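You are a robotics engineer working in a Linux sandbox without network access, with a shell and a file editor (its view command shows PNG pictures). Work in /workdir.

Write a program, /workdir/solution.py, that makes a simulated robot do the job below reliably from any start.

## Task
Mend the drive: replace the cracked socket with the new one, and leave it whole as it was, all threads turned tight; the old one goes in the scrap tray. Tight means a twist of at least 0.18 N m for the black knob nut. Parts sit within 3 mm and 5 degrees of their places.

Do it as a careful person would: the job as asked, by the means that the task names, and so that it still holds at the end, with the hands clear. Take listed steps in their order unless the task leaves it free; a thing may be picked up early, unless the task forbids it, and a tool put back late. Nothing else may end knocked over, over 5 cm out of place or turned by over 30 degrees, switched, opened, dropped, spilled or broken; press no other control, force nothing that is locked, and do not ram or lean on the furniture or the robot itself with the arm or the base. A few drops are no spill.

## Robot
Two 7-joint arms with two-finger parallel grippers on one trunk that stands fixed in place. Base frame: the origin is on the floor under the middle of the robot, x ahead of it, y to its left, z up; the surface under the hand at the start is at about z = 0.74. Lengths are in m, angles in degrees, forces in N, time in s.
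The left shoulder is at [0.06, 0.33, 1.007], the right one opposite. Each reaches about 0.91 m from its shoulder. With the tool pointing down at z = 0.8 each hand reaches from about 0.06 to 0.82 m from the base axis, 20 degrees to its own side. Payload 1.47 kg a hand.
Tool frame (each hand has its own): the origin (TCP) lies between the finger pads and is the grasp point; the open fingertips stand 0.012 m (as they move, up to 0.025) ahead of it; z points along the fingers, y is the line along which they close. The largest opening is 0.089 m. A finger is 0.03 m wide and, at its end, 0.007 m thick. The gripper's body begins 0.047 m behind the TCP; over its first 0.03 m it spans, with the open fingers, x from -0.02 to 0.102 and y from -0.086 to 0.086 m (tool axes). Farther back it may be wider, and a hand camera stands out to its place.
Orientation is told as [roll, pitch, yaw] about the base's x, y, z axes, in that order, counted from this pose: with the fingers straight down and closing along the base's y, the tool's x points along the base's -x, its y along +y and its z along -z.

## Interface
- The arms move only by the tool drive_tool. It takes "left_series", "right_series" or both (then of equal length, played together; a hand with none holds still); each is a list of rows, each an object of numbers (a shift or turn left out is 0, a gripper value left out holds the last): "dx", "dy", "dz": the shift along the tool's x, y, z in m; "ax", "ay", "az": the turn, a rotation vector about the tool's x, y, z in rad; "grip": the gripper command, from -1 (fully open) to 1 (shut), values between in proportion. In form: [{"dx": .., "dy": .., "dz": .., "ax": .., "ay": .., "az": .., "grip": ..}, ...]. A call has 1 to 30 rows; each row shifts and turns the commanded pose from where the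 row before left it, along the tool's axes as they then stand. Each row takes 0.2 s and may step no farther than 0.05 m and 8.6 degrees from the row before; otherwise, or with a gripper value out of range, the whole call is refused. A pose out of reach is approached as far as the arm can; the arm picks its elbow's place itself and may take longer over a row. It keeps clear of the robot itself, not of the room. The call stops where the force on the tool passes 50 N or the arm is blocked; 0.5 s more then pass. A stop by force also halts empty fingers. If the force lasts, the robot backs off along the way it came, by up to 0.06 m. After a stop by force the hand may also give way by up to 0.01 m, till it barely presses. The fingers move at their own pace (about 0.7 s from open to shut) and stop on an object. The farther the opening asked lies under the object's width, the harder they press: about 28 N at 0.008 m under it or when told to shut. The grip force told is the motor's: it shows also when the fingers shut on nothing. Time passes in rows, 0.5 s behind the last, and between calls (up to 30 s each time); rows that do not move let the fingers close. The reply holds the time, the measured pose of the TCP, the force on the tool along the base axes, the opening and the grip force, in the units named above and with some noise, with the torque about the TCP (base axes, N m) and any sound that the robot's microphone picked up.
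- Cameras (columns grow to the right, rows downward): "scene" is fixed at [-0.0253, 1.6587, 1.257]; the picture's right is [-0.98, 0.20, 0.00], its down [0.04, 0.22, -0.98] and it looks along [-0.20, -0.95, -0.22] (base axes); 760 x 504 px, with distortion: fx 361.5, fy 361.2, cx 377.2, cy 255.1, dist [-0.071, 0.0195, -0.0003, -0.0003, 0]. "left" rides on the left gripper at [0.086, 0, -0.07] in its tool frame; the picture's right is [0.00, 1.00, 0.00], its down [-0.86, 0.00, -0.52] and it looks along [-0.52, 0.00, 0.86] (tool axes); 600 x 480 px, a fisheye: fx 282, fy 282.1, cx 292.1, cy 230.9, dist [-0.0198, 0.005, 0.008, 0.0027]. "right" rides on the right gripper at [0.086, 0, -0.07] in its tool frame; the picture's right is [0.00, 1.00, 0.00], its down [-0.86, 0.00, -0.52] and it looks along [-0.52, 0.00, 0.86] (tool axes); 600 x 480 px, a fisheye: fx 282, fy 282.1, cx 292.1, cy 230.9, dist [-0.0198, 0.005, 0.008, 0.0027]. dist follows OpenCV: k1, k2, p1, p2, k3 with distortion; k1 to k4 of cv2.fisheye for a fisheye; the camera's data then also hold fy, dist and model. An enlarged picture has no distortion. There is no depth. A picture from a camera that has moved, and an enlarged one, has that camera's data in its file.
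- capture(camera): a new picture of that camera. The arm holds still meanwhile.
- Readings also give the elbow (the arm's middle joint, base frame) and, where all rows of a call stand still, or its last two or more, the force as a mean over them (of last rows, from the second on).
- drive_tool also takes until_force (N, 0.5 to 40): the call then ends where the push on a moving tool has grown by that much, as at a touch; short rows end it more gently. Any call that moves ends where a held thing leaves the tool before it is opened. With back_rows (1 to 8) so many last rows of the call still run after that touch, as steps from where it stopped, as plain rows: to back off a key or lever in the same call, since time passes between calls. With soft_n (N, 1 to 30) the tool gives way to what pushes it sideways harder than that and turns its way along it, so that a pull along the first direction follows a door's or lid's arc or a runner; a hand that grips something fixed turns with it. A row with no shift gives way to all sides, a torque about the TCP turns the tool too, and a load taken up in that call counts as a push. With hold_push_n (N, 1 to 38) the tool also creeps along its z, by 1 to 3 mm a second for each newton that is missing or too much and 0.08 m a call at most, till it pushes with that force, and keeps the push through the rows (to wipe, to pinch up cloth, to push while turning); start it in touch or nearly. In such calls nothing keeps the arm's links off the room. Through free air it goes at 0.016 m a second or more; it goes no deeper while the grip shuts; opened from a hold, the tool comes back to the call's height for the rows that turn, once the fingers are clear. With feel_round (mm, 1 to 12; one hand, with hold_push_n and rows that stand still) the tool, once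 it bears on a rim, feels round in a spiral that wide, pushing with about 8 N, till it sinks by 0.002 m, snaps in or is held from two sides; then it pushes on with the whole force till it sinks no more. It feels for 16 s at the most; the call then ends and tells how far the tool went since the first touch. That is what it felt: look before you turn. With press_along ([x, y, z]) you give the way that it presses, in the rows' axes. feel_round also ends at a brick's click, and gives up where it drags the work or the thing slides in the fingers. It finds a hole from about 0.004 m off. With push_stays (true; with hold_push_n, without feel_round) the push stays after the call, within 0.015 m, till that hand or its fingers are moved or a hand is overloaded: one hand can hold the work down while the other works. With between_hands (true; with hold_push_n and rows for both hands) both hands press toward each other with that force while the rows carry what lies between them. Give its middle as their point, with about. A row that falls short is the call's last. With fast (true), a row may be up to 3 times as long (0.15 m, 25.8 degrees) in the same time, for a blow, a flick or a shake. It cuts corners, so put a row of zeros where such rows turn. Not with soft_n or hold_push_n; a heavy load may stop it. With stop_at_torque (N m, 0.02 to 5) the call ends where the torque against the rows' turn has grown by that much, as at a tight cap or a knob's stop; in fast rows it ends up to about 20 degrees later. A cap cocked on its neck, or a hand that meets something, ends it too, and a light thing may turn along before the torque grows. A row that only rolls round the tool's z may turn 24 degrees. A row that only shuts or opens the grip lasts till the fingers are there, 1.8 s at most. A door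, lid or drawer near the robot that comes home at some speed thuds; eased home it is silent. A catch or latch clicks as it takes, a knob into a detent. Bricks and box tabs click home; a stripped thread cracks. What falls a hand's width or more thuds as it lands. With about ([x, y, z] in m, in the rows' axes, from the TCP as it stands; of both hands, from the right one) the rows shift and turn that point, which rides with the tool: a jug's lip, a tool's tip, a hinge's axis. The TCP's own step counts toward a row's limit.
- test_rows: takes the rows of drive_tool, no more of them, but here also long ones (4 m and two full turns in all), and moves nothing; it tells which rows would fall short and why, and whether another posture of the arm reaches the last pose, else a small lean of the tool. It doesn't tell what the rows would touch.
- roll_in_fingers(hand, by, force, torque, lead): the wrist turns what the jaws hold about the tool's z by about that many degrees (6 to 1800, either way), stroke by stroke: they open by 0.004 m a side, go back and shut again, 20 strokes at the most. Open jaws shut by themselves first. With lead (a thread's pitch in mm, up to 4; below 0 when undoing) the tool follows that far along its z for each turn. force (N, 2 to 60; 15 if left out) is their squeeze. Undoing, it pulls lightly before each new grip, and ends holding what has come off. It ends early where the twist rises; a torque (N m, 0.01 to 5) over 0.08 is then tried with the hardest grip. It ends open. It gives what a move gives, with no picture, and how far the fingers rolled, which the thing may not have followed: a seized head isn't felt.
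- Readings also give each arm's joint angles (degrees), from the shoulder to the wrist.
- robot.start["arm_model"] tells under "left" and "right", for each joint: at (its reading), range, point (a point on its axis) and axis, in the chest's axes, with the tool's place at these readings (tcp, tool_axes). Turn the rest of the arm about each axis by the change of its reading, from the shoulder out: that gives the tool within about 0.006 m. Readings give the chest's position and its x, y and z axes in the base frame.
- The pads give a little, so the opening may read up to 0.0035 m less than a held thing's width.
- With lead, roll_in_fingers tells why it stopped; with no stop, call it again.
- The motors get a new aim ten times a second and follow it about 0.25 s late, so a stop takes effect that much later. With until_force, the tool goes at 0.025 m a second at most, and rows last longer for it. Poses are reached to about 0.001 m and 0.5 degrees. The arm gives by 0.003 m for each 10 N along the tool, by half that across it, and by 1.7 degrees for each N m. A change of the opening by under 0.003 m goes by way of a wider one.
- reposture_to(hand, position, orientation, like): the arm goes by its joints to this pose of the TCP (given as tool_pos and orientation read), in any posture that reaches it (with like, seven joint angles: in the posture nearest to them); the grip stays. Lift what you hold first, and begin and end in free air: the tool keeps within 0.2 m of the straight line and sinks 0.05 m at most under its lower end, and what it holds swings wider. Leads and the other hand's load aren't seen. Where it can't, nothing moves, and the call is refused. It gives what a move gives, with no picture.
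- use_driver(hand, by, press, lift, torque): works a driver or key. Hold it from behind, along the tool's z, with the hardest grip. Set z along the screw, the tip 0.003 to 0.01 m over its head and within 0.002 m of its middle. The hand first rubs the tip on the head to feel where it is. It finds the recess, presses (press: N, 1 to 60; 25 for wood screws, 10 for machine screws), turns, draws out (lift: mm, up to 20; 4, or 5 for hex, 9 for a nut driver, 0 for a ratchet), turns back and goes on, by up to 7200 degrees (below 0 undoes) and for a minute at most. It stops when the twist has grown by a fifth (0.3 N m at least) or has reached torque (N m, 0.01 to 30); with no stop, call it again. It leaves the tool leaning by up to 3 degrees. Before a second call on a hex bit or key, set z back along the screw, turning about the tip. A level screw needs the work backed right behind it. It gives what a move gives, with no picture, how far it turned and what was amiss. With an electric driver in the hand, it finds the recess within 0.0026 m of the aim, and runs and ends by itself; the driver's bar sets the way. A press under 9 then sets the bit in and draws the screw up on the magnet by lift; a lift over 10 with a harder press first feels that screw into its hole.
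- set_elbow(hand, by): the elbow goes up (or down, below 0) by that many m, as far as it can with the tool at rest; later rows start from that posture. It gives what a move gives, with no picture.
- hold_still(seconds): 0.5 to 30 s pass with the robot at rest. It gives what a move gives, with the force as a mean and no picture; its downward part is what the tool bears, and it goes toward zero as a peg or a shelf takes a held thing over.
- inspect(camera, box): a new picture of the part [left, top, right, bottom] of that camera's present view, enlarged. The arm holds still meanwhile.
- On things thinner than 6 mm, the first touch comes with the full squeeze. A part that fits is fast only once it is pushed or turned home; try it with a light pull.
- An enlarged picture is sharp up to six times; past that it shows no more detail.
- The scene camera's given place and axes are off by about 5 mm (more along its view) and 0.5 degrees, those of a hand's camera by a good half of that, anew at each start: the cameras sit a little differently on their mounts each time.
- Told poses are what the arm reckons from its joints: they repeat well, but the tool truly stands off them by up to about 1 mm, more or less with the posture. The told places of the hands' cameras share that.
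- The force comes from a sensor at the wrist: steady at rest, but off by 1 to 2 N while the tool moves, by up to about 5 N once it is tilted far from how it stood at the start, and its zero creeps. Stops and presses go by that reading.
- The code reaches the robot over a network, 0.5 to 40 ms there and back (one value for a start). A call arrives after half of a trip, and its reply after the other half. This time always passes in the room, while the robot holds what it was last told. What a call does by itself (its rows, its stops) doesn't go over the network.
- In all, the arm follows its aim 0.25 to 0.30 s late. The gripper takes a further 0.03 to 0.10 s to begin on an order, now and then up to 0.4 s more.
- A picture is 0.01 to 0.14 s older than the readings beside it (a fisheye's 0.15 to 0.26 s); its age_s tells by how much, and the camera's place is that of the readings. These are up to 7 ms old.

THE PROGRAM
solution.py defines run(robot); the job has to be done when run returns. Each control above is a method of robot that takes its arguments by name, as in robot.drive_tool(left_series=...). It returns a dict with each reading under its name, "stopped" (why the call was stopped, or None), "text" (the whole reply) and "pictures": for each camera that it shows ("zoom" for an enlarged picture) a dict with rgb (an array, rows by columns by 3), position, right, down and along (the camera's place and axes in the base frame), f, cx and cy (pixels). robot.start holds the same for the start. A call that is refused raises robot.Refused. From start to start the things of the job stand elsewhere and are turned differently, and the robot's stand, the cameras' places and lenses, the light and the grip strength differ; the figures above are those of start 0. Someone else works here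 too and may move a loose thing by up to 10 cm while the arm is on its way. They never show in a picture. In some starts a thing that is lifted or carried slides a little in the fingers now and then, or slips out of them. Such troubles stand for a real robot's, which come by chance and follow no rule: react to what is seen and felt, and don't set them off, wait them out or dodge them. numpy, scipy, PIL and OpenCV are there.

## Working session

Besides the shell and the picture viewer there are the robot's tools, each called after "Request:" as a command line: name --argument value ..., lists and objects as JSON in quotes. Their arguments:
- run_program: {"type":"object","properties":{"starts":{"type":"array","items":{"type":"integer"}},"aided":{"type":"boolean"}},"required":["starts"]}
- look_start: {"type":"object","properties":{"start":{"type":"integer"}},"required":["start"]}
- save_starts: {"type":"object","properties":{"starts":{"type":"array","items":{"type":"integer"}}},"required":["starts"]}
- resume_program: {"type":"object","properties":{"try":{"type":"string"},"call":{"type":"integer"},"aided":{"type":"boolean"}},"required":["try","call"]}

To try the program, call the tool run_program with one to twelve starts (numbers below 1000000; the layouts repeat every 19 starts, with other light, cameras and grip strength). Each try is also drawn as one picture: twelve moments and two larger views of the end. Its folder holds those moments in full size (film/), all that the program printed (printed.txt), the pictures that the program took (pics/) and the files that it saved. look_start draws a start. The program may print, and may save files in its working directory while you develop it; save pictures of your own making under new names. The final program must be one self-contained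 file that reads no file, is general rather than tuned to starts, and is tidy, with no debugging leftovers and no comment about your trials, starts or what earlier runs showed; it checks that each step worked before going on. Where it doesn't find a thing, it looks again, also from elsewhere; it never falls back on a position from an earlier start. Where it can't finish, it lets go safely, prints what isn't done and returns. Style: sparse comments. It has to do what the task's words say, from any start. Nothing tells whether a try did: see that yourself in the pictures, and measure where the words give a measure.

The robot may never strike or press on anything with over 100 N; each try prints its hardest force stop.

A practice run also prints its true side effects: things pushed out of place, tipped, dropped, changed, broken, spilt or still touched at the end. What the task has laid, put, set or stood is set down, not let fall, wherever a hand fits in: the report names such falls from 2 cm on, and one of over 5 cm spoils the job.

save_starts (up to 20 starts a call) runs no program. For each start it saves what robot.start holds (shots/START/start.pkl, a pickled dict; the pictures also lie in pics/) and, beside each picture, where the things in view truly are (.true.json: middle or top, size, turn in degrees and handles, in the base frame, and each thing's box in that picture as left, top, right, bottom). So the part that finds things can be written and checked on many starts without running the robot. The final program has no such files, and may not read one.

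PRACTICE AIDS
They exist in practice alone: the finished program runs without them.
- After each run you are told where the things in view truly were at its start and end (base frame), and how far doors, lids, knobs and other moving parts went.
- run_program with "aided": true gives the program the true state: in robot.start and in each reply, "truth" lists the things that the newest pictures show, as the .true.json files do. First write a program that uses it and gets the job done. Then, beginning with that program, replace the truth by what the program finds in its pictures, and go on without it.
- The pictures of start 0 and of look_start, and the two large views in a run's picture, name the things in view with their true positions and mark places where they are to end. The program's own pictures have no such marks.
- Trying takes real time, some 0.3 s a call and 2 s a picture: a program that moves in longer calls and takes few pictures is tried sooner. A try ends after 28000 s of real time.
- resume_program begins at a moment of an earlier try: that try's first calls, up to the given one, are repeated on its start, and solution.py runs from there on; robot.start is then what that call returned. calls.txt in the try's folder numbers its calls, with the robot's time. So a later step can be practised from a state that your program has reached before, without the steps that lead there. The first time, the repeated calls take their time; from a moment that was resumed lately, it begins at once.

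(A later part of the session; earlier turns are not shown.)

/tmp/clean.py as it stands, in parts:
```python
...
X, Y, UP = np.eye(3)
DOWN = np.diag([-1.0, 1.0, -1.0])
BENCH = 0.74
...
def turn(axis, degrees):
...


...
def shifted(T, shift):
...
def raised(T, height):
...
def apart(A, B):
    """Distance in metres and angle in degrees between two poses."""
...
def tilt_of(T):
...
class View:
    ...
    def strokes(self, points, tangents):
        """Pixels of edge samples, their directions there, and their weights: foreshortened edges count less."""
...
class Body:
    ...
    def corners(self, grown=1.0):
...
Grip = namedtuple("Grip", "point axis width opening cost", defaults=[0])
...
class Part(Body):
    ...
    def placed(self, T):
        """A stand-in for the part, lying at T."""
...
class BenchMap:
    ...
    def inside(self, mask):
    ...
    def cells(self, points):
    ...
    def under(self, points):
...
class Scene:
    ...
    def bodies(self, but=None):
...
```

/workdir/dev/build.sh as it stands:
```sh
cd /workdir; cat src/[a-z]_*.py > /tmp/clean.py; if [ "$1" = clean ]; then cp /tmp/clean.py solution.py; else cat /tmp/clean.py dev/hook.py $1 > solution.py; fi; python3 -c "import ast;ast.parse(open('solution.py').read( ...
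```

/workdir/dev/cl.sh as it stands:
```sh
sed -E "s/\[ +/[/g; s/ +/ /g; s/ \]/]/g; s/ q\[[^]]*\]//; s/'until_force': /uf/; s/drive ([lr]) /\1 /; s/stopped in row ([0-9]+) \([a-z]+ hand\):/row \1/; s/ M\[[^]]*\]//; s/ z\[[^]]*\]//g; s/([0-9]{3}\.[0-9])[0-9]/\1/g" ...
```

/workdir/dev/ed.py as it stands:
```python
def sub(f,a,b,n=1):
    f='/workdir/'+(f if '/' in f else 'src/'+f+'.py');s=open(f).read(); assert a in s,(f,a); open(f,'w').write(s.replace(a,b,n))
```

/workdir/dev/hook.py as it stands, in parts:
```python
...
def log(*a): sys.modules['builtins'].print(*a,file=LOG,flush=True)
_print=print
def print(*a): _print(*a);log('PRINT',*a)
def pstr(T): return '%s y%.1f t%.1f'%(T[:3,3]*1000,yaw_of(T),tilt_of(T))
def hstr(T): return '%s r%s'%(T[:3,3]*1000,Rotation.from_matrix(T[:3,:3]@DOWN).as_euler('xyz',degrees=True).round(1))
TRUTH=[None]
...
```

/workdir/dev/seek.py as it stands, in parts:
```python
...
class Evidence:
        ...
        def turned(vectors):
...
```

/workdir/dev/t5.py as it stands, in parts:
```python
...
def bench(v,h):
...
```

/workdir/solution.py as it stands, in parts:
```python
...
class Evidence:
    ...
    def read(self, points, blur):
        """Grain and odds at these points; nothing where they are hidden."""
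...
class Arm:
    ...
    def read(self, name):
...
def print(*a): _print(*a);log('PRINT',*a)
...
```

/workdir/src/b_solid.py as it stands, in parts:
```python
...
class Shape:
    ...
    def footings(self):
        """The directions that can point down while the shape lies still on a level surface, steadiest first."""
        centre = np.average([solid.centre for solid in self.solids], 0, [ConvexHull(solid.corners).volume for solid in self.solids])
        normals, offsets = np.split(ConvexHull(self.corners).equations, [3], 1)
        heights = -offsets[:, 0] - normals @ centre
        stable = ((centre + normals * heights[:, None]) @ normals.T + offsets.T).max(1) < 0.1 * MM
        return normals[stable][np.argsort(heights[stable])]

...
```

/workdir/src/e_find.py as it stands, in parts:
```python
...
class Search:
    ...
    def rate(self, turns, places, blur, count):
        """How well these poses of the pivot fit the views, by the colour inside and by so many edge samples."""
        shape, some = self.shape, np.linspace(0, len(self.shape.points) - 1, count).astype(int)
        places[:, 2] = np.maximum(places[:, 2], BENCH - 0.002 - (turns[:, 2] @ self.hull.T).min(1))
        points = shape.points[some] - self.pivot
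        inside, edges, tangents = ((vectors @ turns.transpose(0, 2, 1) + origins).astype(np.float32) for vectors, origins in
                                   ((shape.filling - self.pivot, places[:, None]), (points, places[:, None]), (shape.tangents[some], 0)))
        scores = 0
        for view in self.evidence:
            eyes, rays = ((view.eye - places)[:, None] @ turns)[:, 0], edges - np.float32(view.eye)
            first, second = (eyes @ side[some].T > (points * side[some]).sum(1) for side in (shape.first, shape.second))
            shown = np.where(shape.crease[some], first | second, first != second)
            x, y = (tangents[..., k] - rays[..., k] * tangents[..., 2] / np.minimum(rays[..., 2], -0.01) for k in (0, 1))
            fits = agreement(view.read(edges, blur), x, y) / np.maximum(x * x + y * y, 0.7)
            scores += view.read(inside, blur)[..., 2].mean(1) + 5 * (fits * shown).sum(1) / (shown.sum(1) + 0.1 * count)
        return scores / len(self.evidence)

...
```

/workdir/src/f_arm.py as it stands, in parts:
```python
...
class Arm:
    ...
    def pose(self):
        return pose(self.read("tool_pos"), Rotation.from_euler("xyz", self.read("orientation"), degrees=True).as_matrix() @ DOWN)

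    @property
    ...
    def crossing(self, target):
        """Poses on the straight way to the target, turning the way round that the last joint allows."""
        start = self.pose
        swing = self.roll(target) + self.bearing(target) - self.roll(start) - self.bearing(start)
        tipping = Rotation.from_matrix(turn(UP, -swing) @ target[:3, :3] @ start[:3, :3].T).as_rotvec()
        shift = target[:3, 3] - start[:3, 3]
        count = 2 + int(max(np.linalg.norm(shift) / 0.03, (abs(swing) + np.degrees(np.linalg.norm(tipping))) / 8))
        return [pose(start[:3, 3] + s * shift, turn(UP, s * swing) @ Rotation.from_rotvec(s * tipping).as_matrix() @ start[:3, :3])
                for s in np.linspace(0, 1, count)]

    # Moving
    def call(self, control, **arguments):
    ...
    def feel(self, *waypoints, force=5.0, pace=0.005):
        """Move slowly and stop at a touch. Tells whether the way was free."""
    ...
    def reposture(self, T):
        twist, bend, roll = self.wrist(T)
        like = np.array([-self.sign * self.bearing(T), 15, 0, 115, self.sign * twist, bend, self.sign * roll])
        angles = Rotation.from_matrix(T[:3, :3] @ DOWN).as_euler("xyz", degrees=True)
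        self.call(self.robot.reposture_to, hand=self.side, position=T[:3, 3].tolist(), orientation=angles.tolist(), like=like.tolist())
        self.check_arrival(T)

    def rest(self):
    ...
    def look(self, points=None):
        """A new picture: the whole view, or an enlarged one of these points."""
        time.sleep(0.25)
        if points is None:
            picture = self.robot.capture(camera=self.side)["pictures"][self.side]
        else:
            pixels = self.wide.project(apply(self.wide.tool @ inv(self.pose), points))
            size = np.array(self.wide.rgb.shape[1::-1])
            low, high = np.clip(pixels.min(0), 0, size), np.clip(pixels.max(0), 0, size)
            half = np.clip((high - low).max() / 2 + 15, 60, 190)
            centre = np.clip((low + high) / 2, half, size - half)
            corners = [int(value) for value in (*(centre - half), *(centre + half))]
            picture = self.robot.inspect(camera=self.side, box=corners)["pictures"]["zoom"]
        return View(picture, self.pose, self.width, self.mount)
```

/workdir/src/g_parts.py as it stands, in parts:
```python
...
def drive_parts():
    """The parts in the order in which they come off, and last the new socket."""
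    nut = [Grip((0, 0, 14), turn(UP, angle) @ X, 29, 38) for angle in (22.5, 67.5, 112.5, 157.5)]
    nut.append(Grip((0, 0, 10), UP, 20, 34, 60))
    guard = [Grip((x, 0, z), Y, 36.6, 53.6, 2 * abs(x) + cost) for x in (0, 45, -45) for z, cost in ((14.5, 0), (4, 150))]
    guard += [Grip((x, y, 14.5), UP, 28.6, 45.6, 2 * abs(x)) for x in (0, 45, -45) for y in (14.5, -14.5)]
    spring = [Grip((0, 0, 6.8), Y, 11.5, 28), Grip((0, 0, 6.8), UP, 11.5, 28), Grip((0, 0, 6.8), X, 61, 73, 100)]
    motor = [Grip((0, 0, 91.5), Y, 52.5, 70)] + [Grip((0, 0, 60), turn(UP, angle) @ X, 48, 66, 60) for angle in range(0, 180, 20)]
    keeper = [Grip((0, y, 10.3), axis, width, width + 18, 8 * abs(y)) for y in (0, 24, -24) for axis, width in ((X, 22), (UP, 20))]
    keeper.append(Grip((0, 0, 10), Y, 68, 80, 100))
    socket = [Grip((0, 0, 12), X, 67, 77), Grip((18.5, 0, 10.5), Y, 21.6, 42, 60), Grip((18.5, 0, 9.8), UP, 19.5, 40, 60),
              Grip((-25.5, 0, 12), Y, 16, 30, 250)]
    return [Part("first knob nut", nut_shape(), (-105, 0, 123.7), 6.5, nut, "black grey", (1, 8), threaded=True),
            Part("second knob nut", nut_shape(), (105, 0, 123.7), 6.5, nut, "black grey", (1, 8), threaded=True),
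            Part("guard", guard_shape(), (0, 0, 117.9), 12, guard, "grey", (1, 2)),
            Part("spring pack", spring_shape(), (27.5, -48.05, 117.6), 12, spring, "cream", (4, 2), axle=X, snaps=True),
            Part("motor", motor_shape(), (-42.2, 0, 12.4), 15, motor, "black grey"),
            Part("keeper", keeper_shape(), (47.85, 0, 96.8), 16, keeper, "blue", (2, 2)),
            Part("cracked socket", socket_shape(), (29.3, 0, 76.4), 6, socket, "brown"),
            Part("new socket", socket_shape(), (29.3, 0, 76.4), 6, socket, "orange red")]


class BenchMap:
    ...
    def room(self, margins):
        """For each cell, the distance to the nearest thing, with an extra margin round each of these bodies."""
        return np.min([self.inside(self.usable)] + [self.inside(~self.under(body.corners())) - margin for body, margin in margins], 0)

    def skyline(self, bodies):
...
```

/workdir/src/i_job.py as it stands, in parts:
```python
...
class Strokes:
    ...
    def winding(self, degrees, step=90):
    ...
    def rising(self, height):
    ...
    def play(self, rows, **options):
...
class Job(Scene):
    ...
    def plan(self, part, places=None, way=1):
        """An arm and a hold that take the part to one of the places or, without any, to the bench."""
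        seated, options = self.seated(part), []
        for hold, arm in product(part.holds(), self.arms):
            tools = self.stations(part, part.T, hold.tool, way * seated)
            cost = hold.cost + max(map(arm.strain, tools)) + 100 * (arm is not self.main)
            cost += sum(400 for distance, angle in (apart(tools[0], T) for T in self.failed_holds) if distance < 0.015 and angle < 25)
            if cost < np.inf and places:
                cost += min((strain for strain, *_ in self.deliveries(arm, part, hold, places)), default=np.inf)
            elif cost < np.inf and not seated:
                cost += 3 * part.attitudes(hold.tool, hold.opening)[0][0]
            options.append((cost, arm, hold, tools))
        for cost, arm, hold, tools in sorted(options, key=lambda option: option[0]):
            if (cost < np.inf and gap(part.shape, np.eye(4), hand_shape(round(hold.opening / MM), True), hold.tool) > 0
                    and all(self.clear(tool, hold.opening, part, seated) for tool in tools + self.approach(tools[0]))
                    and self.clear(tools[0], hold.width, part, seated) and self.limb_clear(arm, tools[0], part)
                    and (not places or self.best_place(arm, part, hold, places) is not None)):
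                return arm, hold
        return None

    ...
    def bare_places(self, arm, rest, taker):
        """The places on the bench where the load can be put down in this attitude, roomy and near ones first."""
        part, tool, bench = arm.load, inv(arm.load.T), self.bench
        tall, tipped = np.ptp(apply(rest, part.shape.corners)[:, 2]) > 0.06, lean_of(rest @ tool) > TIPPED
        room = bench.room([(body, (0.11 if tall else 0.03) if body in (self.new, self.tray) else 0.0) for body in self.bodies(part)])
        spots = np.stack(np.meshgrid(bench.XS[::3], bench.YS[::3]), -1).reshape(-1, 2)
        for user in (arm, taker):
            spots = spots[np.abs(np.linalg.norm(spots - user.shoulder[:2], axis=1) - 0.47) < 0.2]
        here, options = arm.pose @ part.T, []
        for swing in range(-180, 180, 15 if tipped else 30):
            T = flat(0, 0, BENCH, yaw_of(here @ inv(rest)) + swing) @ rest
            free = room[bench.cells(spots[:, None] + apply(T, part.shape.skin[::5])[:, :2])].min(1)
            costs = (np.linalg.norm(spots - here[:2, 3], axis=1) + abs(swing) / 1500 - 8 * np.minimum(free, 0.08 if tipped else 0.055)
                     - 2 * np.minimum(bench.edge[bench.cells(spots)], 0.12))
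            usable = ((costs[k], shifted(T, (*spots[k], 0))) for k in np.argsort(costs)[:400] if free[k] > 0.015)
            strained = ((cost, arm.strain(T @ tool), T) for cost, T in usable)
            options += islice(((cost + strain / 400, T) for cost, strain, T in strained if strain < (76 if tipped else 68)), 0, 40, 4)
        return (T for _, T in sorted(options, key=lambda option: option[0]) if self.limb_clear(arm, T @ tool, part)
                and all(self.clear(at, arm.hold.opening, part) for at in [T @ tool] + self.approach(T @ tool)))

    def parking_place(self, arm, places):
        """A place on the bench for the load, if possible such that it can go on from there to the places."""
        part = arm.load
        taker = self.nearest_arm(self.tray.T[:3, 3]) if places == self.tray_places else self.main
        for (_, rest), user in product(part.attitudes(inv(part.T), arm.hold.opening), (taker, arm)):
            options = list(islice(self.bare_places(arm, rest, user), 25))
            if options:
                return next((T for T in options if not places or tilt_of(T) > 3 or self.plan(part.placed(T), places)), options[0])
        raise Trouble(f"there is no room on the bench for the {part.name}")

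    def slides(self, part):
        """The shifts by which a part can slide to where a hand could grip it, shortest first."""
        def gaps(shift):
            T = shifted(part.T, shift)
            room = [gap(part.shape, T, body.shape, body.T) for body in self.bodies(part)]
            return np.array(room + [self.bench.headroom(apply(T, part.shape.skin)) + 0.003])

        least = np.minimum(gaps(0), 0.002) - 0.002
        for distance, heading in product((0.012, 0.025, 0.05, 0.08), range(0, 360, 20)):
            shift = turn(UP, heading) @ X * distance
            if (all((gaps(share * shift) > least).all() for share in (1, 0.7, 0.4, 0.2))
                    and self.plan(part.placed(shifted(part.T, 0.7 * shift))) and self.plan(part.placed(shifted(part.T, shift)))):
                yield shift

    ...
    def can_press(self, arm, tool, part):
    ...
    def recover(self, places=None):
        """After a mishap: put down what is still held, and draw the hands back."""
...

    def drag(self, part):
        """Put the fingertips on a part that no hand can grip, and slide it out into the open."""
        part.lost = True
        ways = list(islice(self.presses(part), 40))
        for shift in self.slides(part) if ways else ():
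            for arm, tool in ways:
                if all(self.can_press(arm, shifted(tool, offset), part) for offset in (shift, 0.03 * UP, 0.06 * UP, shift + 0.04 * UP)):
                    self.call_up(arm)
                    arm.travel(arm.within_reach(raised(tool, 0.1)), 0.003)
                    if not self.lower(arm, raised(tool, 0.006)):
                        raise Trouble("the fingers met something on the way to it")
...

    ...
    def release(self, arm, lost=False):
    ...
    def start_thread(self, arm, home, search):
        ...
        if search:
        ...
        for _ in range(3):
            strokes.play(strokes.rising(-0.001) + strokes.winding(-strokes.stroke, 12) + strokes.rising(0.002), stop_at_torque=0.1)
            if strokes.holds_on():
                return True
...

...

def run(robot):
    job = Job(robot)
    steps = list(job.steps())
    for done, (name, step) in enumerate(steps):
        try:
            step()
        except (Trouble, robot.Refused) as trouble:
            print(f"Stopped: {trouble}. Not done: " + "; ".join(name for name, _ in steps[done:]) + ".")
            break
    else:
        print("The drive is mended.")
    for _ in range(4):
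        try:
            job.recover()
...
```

```bash
cd /workdir; n=$(grep -n "PRINT Stopped" runs/031_start2/log.txt | head -1 | cut -d: -f1); sed -n $((n-9)),$((n))p runs/031_start2/log.txt | bash dev/cl.sh 190;  n=$(grep -n "REFUSED" runs/031_start131/log.txt | head -1 | cut -d: -f1); sed -n $((n-16)),$((n+8))p runs/031_start131/log.txt | cut -c1-250 | sed 's/ F\[.*\] w/ w/'; grep -h -B1 REFUSED runs/02[4-9]*/log.txt | sed 's/ F\[.*\] w/ w/' | cut -c1-330 | head -40
```

```text
 held True [-34.91 -0.06 55.14] r[0.5 30. 0.6] d[-0.92 0.25 -1.09 0.14 -0.12 0.11]
> park left (real 573)
 c221 l t408 n7 p[706.9 351.8 1040.] o[0.1 -30. -80.3] F[0. -0.2 0.5] w37.3 
 c222 repos l t410 n0 p[686.2 502.5 1039.9] o[30. 0.1 -119.8] F[-0.1 -0.2 0.3] w37.3 
 c223 repos l t412 n0 p[686.1 502.4 1039.7] o[77.9 -0.3 -120.2] F[-0.1 -0.7 0.4] w37.3 
 fit [30] guard m0.51 [-34.85 0.16 54.7] r[0.5 30.1 0.5] d[0.06 0.23 -0.44 0.05 0.09 -0.18] | 
 true {[0.702, 0.444, 1.031] y-91.0 t79}
 held True [-34.85 0.16 54.7] r[0.5 30.1 0.5] d[0.06 0.23 -0.44 0.05 0.09 -0.18]
 c225 l t420 n30 {uf5.0} p[686.1 501.1 905.1] o[77.9 -0.4 -120.3] F[0.1 -0.4 0.5] w0.0 row 30 the held thing left the tool 
PRINT Stopped: it slipped out of the fingers. Not done: side; on.
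   c344 repos l t684 n0  p[605.5  -2.8 981. ] o[  -0.4    0.2 -175.1] w75.1 q[32 35 -1 65  0 79 36]  
   c345 drive l t686 n1  p[605.5  -3.8 979.6] o[  -0.4    0.2 -175.6] w45.1 q[32 36 -1 65  0 79 36]  
   c346 drive l t688 n5  p[604.7  -4.  863.2] o[  -0.5   -0.3 -175.1] w45.1 q[32 39 -1 78  0 63 36]  
  fit [47] guard m0.81 [603.35  12.11 760.38] y4.5 t93.5 d[-1.    0.9   2.11  3.05  0.27 -0.04] | 
     true {[0.606, -0.003, 0.758] y5.0 t90 z[0.74, 0.777]}
   c348 drive l t692 n15 {'until_force': 5.0} p[605.6  -5.1 794.7] o[  -3.4    0.  -175.4] w45.1 q[34 46 -2 79 -2 58 38]  
  fit [48] guard m0.57 [603.82  11.68 760.6 ] y4.7 t93.4 d[ 0.48 -0.42  0.22 -0.16 -0.08  0.13] | 
     true {[0.606, -0.003, 0.758] y5.0 t90 z[0.74, 0.777]}
   c350 drive l t694 n1  p[605.6  -5.  794.7] o[  -3.4    0.  -175.4] w29.2 q[34 46 -2 78 -2 58 38]  
   c351 drive l t695 n5 {'until_force': 15} p[605.3  -4.6 809.8] o[  -3.4    0.  -175.4] w29.2 q[34 44 -2 78 -2 59 38]  
  fit [49] guard m0.49 [ -1.03 -13.96  35.22] r[-90.3   0.1 179.7] d[-0.6   0.75 -0.03  0.21 -0.07 -0.32] | 
     true {[0.606, -0.003, 0.773] y5.0 t90 z[0.755, 0.792]}
  held True [ -1.25 -13.64  35.89] r[-89.8   0.4 179.9] d[-0.82  1.07  0.63 -0.31 -0.38 -0.18]
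> park left  (real 910)
   c353 drive l t699 n7  p[ 604.5   -5.4 1039.5] o[  -3.4    0.  -175.4] w29.2 q[33 42 -1 44 -2 96 37]  
   c354 repos l t702 n0  p[ 495.5 -104.6 1039.8] o[  29.9    0.1 -100.6] w28.9 q[ 56  10  -7 102 -24  47 143]  
REFUSED reposture_to it found no way there; nothing moved {'hand': 'left', 'position': [0.49584135501096954, -0.10438767083111891, 1.0397760664898585], 'orientation': [60.99993171482383, 0.11881275899416237, -100.32517969523059], 'like': [60.58679800
PRINT guard: it found no way there; nothing moved
> recover  (real 916)
   c356 drive l t703 n4 {'until_force': 15} p[ 495.9 -104.3 1054.8] o[  29.8    0.1 -100.6] w28.9 q[ 56  10  -7 100 -23  49 142]  
> park left  (real 918)
   c357 repos l t707 n0  p[ 624.1  440.2 1039.4] o[  30.1   -0.2 -175.5] w28.9 q[-37  27  20  74  20  88 -16]  
   c358 repos l t709 n0  p[ 624.7  439.1 1040.4] o[  60.9    0.2 -175.6] w28.9 q[-48  39  25  70  41  98 -23]  
  fit [50] guard m0.37 [ -0.76 -14.59  35.84] r[-89.8  -0.1 179.5] d[ 0.49 -0.95 -0.04 -0.03  0.55 -0.41] | 
     true {[0.627, 0.408, 1.021] y4.0 t30 z[0.999, 1.043]}
   c457 drive l t790 n6  p[780.1 292.1 989.6] o[  0.2 -30.6 -43. ] w29.9 q[-10  35  10  74  20  50 125]  
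REFUSED reposture_to it found no way there; nothing moved {'hand': 'left', 'position': [0.7206413426825148, 0.34539770316342633, 0.9890243074526525], 'orientation': [0.026416970172927077, 29.999989451937253, 151.78308474962245], 'like': [-7.639682849068827, 15.0, 0.0, 115.0, 24.886204826846093, 40.11619029431857, -48.69089882084
--
> park left  (real 1282)
REFUSED reposture_to it found no way there; nothing moved {'hand': 'left', 'position': [0.6971744373952073, 0.45542764892931276, 0.9890243074526525], 'orientation': [0.026416970172907995, 29.999989451937253, 106.91900545875217], 'like': [-22.068481060629995, 15.0, 0.0, 115.0, 30.221181303363313, 82.02411018202554, -99.7480681244
--
   c475 drive l t867 n6  p[678.6 368.  989.7] o[  -0.4  -30.8 -107.4] w28.8 q[-23  51  22  43  11 102  67]  
REFUSED reposture_to it found no way there; nothing moved {'hand': 'left', 'position': [0.6761399274319042, 0.36077588299935986, 0.9890243074526525], 'orientation': [-0.21376142972162446, 29.999309325023283, 147.3801479967822], 'like': [-10.700529391751852, 15.0, 0.0, 115.0, 28.734121117378713, 41.03142760721452, -58.01379897635
```

```bash
cd /workdir; sed -n 1,60p src/b_solid.py; bash dev/build.sh clean; python3 -m pyflakes solution.py 2>&1 | head; awk 'length>128{print FILENAME":"FNR": "length}' src/*.py; python3 - <<'EOF'
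import ast,re
s=open('/workdir/solution.py').read();t=ast.parse(s)
names=[n.name for n in ast.walk(t) if isinstance(n,(ast.FunctionDef,ast.ClassDef))]+[a.asname or a.name for n in ast.walk(t) if isinstance(n,(ast.Import,ast.ImportFrom)) for a in n.names]
names+=[x.id for n in t.body if isinstance(n,ast.Assign) for y in n.targets for x in ast.walk(y) if isinstance(x,ast.Name)]
names+=[n.attr for n in ast.walk(t) if isinstance(n,ast.Attribute) and isinstance(n.ctx,ast.Store)]
print([n for n in set(names) if len(re.findall(r'\b'+n+r'\b',s))<2])
EOF
```

```text
# ---------------------------------------------------------------- shapes

class Solid:
    """A convex piece spanned by two rings of corners."""

    def __init__(self, low, high, smooth=False, drawn=True):
        low, high = np.asarray(low, float) * MM, np.asarray(high, float) * MM
        self.low, self.high, self.smooth, self.drawn = low, high, smooth, drawn
        self.corners = np.vstack([low, high])
        self.centre = self.corners.mean(0)
        self.radius = np.linalg.norm(self.corners - self.centre, axis=1).max()
        sides = np.cross(np.roll(high, -1, 0) - low, high - np.roll(low, -1, 0))
        caps = [np.cross(ring - ring.mean(0), np.roll(ring, -1, 0) - ring.mean(0)).sum(0) for ring in (low, high)]
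        normals = unit(np.vstack([sides, caps]))
        anchors = np.vstack([low, low[:1], high[:1]])
        self.normals = normals * np.sign(((anchors - self.centre) * normals).sum(1))[:, None]
        self.offsets = (anchors * self.normals).sum(1)

    def moved(self, T):
        return Solid(apply(T, self.low) / MM, apply(T, self.high) / MM, self.smooth, self.drawn)

    def edges(self):
        """Each edge as (start, end, normal on one side, normal on the other, whether it is a crease)."""
        n = len(self.low)
        for i in range(n):
            j = (i + 1) % n
            yield self.low[i], self.low[j], self.normals[i], self.normals[n], True
            yield self.high[i], self.high[j], self.normals[i], self.normals[n + 1], True
            yield self.low[j], self.high[j], self.normals[i], self.normals[j], not self.smooth

    def skin(self):
        """Points along the edges, under a centimetre apart."""
        return np.vstack([np.linspace(a, b, 1 + int(np.linalg.norm(b - a) / 0.008), endpoint=False)
                          for a, b, *_ in self.edges()] + [self.corners])

    def distance(self, points):
        return (points @ self.normals.T - self.offsets).max(-1)

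    def entry(self, eye, points):
        """Where the rays from the eye enter this solid: 1 is at the points themselves, inf is a miss."""
        rays, towards = points - eye, self.centre - eye
        near = np.flatnonzero((rays @ towards) ** 2 > (rays ** 2).sum(1) * (towards @ towards - self.radius ** 2))
        rate = rays[near] @ self.normals.T
        reach = (self.offsets - 0.15 * MM - self.normals @ eye) / np.where(np.abs(rate) < 1e-12, 1e-12, rate)
        enter, leave = np.where(rate <= -1e-12, reach, 0).max(1), np.where(rate > -1e-12, reach, np.inf).min(1)
        result = np.full(len(points), np.inf)
        result[near] = np.where(enter < leave, enter, np.inf)
        return result


def level(outline, z):
    return np.c_[outline, np.full(len(outline), float(z))]


def rectangle(x0, x1, y0, y1):
    return np.array([(x0, y0), (x1, y0), (x1, y1), (x0, y1)], float)


def circle(x, y, radius, sides=32, phase=0.0):
    angles = np.radians(phase) + np.arange(sides) * 2 * np.pi / sides
1867 solution.py
python3.13: No module named pyflakes
src/b_solid.py:113: 132
src/e_find.py:187: 137
src/f_arm.py:49: 129
src/f_arm.py:133: 131
src/f_arm.py:214: 135
src/g_parts.py:69: 130
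src/g_parts.py:70: 131
src/g_parts.py:115: 134
src/i_job.py:131: 134
src/i_job.py:159: 133
src/i_job.py:167: 134
src/i_job.py:171: 134
src/i_job.py:182: 130
src/i_job.py:196: 129
src/i_job.py:273: 136
src/i_job.py:447: 131
[]
```

```bash
cd /workdir; python3 - <<'EOF'
exec(open('/workdir/dev/ed.py').read())
sub('b_solid','''        centre = np.average([solid.centre for solid in self.solids], 0, [ConvexHull(solid.corners).volume for solid in self.solids])
''','''        volumes = [ConvexHull(solid.corners).volume for solid in self.solids]
        centre = np.average([solid.centre for solid in self.solids], 0, volumes)
''')
sub('e_find','''        inside, edges, tangents = ((vectors @ turns.transpose(0, 2, 1) + origins).astype(np.float32) for vectors, origins in
                                   ((shape.filling - self.pivot, places[:, None]), (points, places[:, None]), (shape.tangents[some], 0)))
''','''        inside, edges, tangents = ((vectors @ turns.transpose(0, 2, 1) + origins).astype(np.float32)
                                   for vectors, origins in ((shape.filling - self.pivot, places[:, None]),
                                                            (points, places[:, None]), (shape.tangents[some], 0)))
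''')
sub('f_arm','''        return pose(self.read("tool_pos"), Rotation.from_euler("xyz", self.read("orientation"), degrees=True).as_matrix() @ DOWN)
''','''        turned = Rotation.from_euler("xyz", self.read("orientation"), degrees=True)
        return pose(self.read("tool_pos"), turned.as_matrix() @ DOWN)
''')
sub('f_arm','''        return [pose(start[:3, 3] + s * shift, turn(UP, s * swing) @ Rotation.from_rotvec(s * tipping).as_matrix() @ start[:3, :3])
                for s in np.linspace(0, 1, count)]
''','''        return [pose(start[:3, 3] + share * shift,
                     turn(UP, share * swing) @ Rotation.from_rotvec(share * tipping).as_matrix() @ start[:3, :3])
                for share in np.linspace(0, 1, count)]
''')
sub('f_arm','''        self.call(self.robot.reposture_to, hand=self.side, position=T[:3, 3].tolist(), orientation=angles.tolist(), like=like.tolist())
''','''        self.call(self.robot.reposture_to, hand=self.side, position=T[:3, 3].tolist(), orientation=angles.tolist(),
                  like=like.tolist())
''')
sub('f_arm','''        time.sleep(0.25)
''','''        time.sleep(0.25)  # a picture is up to this much older than the pose that comes with it
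''')
sub('g_parts','''    motor = [Grip((0, 0, 91.5), Y, 52.5, 70)] + [Grip((0, 0, 60), turn(UP, angle) @ X, 48, 66, 60) for angle in range(0, 180, 20)]
    keeper = [Grip((0, y, 10.3), axis, width, width + 18, 8 * abs(y)) for y in (0, 24, -24) for axis, width in ((X, 22), (UP, 20))]
''','''    motor = [Grip((0, 0, 91.5), Y, 52.5, 70)]
    motor += [Grip((0, 0, 60), turn(UP, angle) @ X, 48, 66, 60) for angle in range(0, 180, 20)]
    keeper = [Grip((0, y, 10.3), axis, width, width + 18, 8 * abs(y))
              for y in (0, 24, -24) for axis, width in ((X, 22), (UP, 20))]
''')
sub('g_parts','''        return np.min([self.inside(self.usable)] + [self.inside(~self.under(body.corners())) - margin for body, margin in margins], 0)
''','''        distances = [self.inside(~self.under(body.corners())) - margin for body, margin in margins]
        return np.min([self.inside(self.usable), *distances], 0)
''')
sub('i_job','''            cost += sum(400 for distance, angle in (apart(tools[0], T) for T in self.failed_holds) if distance < 0.015 and angle < 25)
''','''            cost += sum(400 for distance, angle in (apart(tools[0], T) for T in self.failed_holds)
                        if distance < 0.015 and angle < 25)
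''')
sub('i_job','''        room = bench.room([(body, (0.11 if tall else 0.03) if body in (self.new, self.tray) else 0.0) for body in self.bodies(part)])
''','''        berth = 0.11 if tall else 0.03
        room = bench.room([(body, berth if body in (self.new, self.tray) else 0.0) for body in self.bodies(part)])
''')
sub('i_job','''            costs = (np.linalg.norm(spots - here[:2, 3], axis=1) + abs(swing) / 1500 - 8 * np.minimum(free, 0.08 if tipped else 0.055)
                     - 2 * np.minimum(bench.edge[bench.cells(spots)], 0.12))
''','''            costs = np.linalg.norm(spots - here[:2, 3], axis=1) + abs(swing) / 1500
            costs -= 8 * np.minimum(free, 0.08 if tipped else 0.055) + 2 * np.minimum(bench.edge[bench.cells(spots)], 0.12)
''')
sub('i_job','''            options += islice(((cost + strain / 400, T) for cost, strain, T in strained if strain < (76 if tipped else 68)), 0, 40, 4)
''','''            easy = ((cost + strain / 400, T) for cost, strain, T in strained if strain < (76 if tipped else 68))
            options += islice(easy, 0, 40, 4)
''')
sub('i_job','''                return next((T for T in options if not places or tilt_of(T) > 3 or self.plan(part.placed(T), places)), options[0])
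''','''                handy = (T for T in options if not places or tilt_of(T) > 3 or self.plan(part.placed(T), places))
                return next(handy, options[0])
''')
sub('i_job','''                    and self.plan(part.placed(shifted(part.T, 0.7 * shift))) and self.plan(part.placed(shifted(part.T, shift)))):
''','''                    and all(self.plan(part.placed(shifted(part.T, share * shift))) for share in (0.7, 1))):
''')
sub('i_job','''            for arm, tool in ways:
                if all(self.can_press(arm, shifted(tool, offset), part) for offset in (shift, 0.03 * UP, 0.06 * UP, shift + 0.04 * UP)):
''','''            offsets = shift, 0.03 * UP, 0.06 * UP, shift + 0.04 * UP
            for arm, tool in ways:
                if all(self.can_press(arm, shifted(tool, offset), part) for offset in offsets):
''')
sub('i_job','''            strokes.play(strokes.rising(-0.001) + strokes.winding(-strokes.stroke, 12) + strokes.rising(0.002), stop_at_torque=0.1)
''','''            rows = strokes.rising(-0.001) + strokes.winding(-strokes.stroke, 12) + strokes.rising(0.002)
            strokes.play(rows, stop_at_torque=0.1)
''')
sub('i_job','''    def drag(self, part):''','''    def stand_clear(self):
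        """Put down what is held, if need be right below the hand, and take both hands out of the way."""
        for attempt in range(5):
            try:
                for arm in self.arms:
                    if arm.load and attempt > 2:
                        arm.feel(raised(arm.pose, BENCH - arm.pose[2, 3]), force=3)
                        self.release(arm, lost=True)
                self.recover()
                for arm in self.arms:
                    arm.rest()
                return
            except (Trouble, self.robot.Refused) as trouble:
                print(f"Clearing the hands: {trouble}")

    def drag(self, part):''')
s=open('/workdir/src/i_job.py').read()
s=s[:s.index('def run(robot):')]+'''def run(robot):
    job = Job(robot)
    steps = list(job.steps())
    for done, (name, step) in enumerate(steps):
        try:
            step()
        except Exception as trouble:
            print(f"Stopped: {trouble}. Not done: " + "; ".join(name for name, _ in steps[done:]) + ".")
            break
    else:
        print("The drive is mended.")
    job.stand_clear()
'''
open('/workdir/src/i_job.py','w').write(s)
EOF
awk 'length>128{print FILENAME":"FNR": "length}' src/*.py; awk 'length>120' src/*.py | wc -l; tail -c 200 src/f_arm.py | cat -A | tail -5; for f in src/*; do tail -c 3 $f | xxd -p; done
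```

```text
16
 in (*(centre - half), *(centre + half))]$
            picture = self.robot.inspect(camera=self.side, box=corners)["pictures"]["zoom"]$
        return View(picture, self.pose, self.width, self.mount)$
$
$bash: xxd: command not found
bash: xxd: command not found
bash: xxd: command not found
bash: xxd: command not found
bash: xxd: command not found
bash: xxd: command not found
bash: xxd: command not found
bash: xxd: command not found
bash: xxd: command not found
```

```bash
cd /workdir; python3 - <<'EOF'
exec(open('/workdir/dev/ed.py').read())
sub('dev/hook.py',"def print(*a): _print(*a);log('PRINT',*a)","""def print(*a):
    _print(*a);log('PRINT',*a);e=sys.exc_info()[1]
    if e and not isinstance(e,Trouble) and 'Refused' not in type(e).__name__: log(traceback.format_exc())""")
EOF
bash dev/build.sh clean; python3 dev/t7.py 3; mkdir -p old/src_v8; cp src/* old/src_v8/; cp solution.py old/solution_v8.py; grep -n "^# ---" -B3 solution.py | grep -v "^--" | cut -c1-100 | head -50
```

```text
1889 solution.py
3 | cra:r w67 l0>0 r-52>-2 | new:l w67 l0>0 r7>17 | 14 | 6s
112-    return np.r_[np.broadcast_to(shift_mm, 3) * MM, np.radians(np.broadcast_to(turn_degrees, 3))
113-
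114-
115:# ---------------------------------------------------------------- shapes
321-    return Shape(solids, spacing=4)
322-
323-
324:# ---------------------------------------------------------------- pictures
562-        body.match -= 0.6 * max(0, 0.6 - np.mean([view.colour(body, bodies) for view in views]))
563-
564-
565:# ---------------------------------------------------------------- finding things
810-            results.append((np.mean(sorted(matches)[1:]), score, T))
811-        body.match, score, body.T = max(results, key=lambda result: result[0] + 0.3 * result[1] 
812-        return body.match > 0.5 and score > 0.9
813:# ---------------------------------------------------------------- arms
1050-        return View(picture, self.pose, self.width, self.mount)
1051-
1052-
1053:# ---------------------------------------------------------------- parts and the bench
1177-        return BENCH + np.maximum(self.heights, 0.018 + cv2.dilate(tops, cv2.getStructuringElem
1178-
1179-
1180:# ---------------------------------------------------------------- what is where
1382-        match, T = max(results, key=lambda result: result[0])
1383-        part.T = T if match >= 0.4 else before
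1384-        return match >= 0.4
1385:# ---------------------------------------------------------------- the job
```

```bash
cd /workdir; printf '\n\n' >> src/e_find.py; printf '\n\n' >> src/h_scene.py; bash dev/build.sh clean; cp src/* old/src_v8/; cp solution.py old/solution_v8.py; grep -n "^# ---" -B3 solution.py | grep -c '^[0-9]*-$'
```

```text
1893 solution.py
14
```

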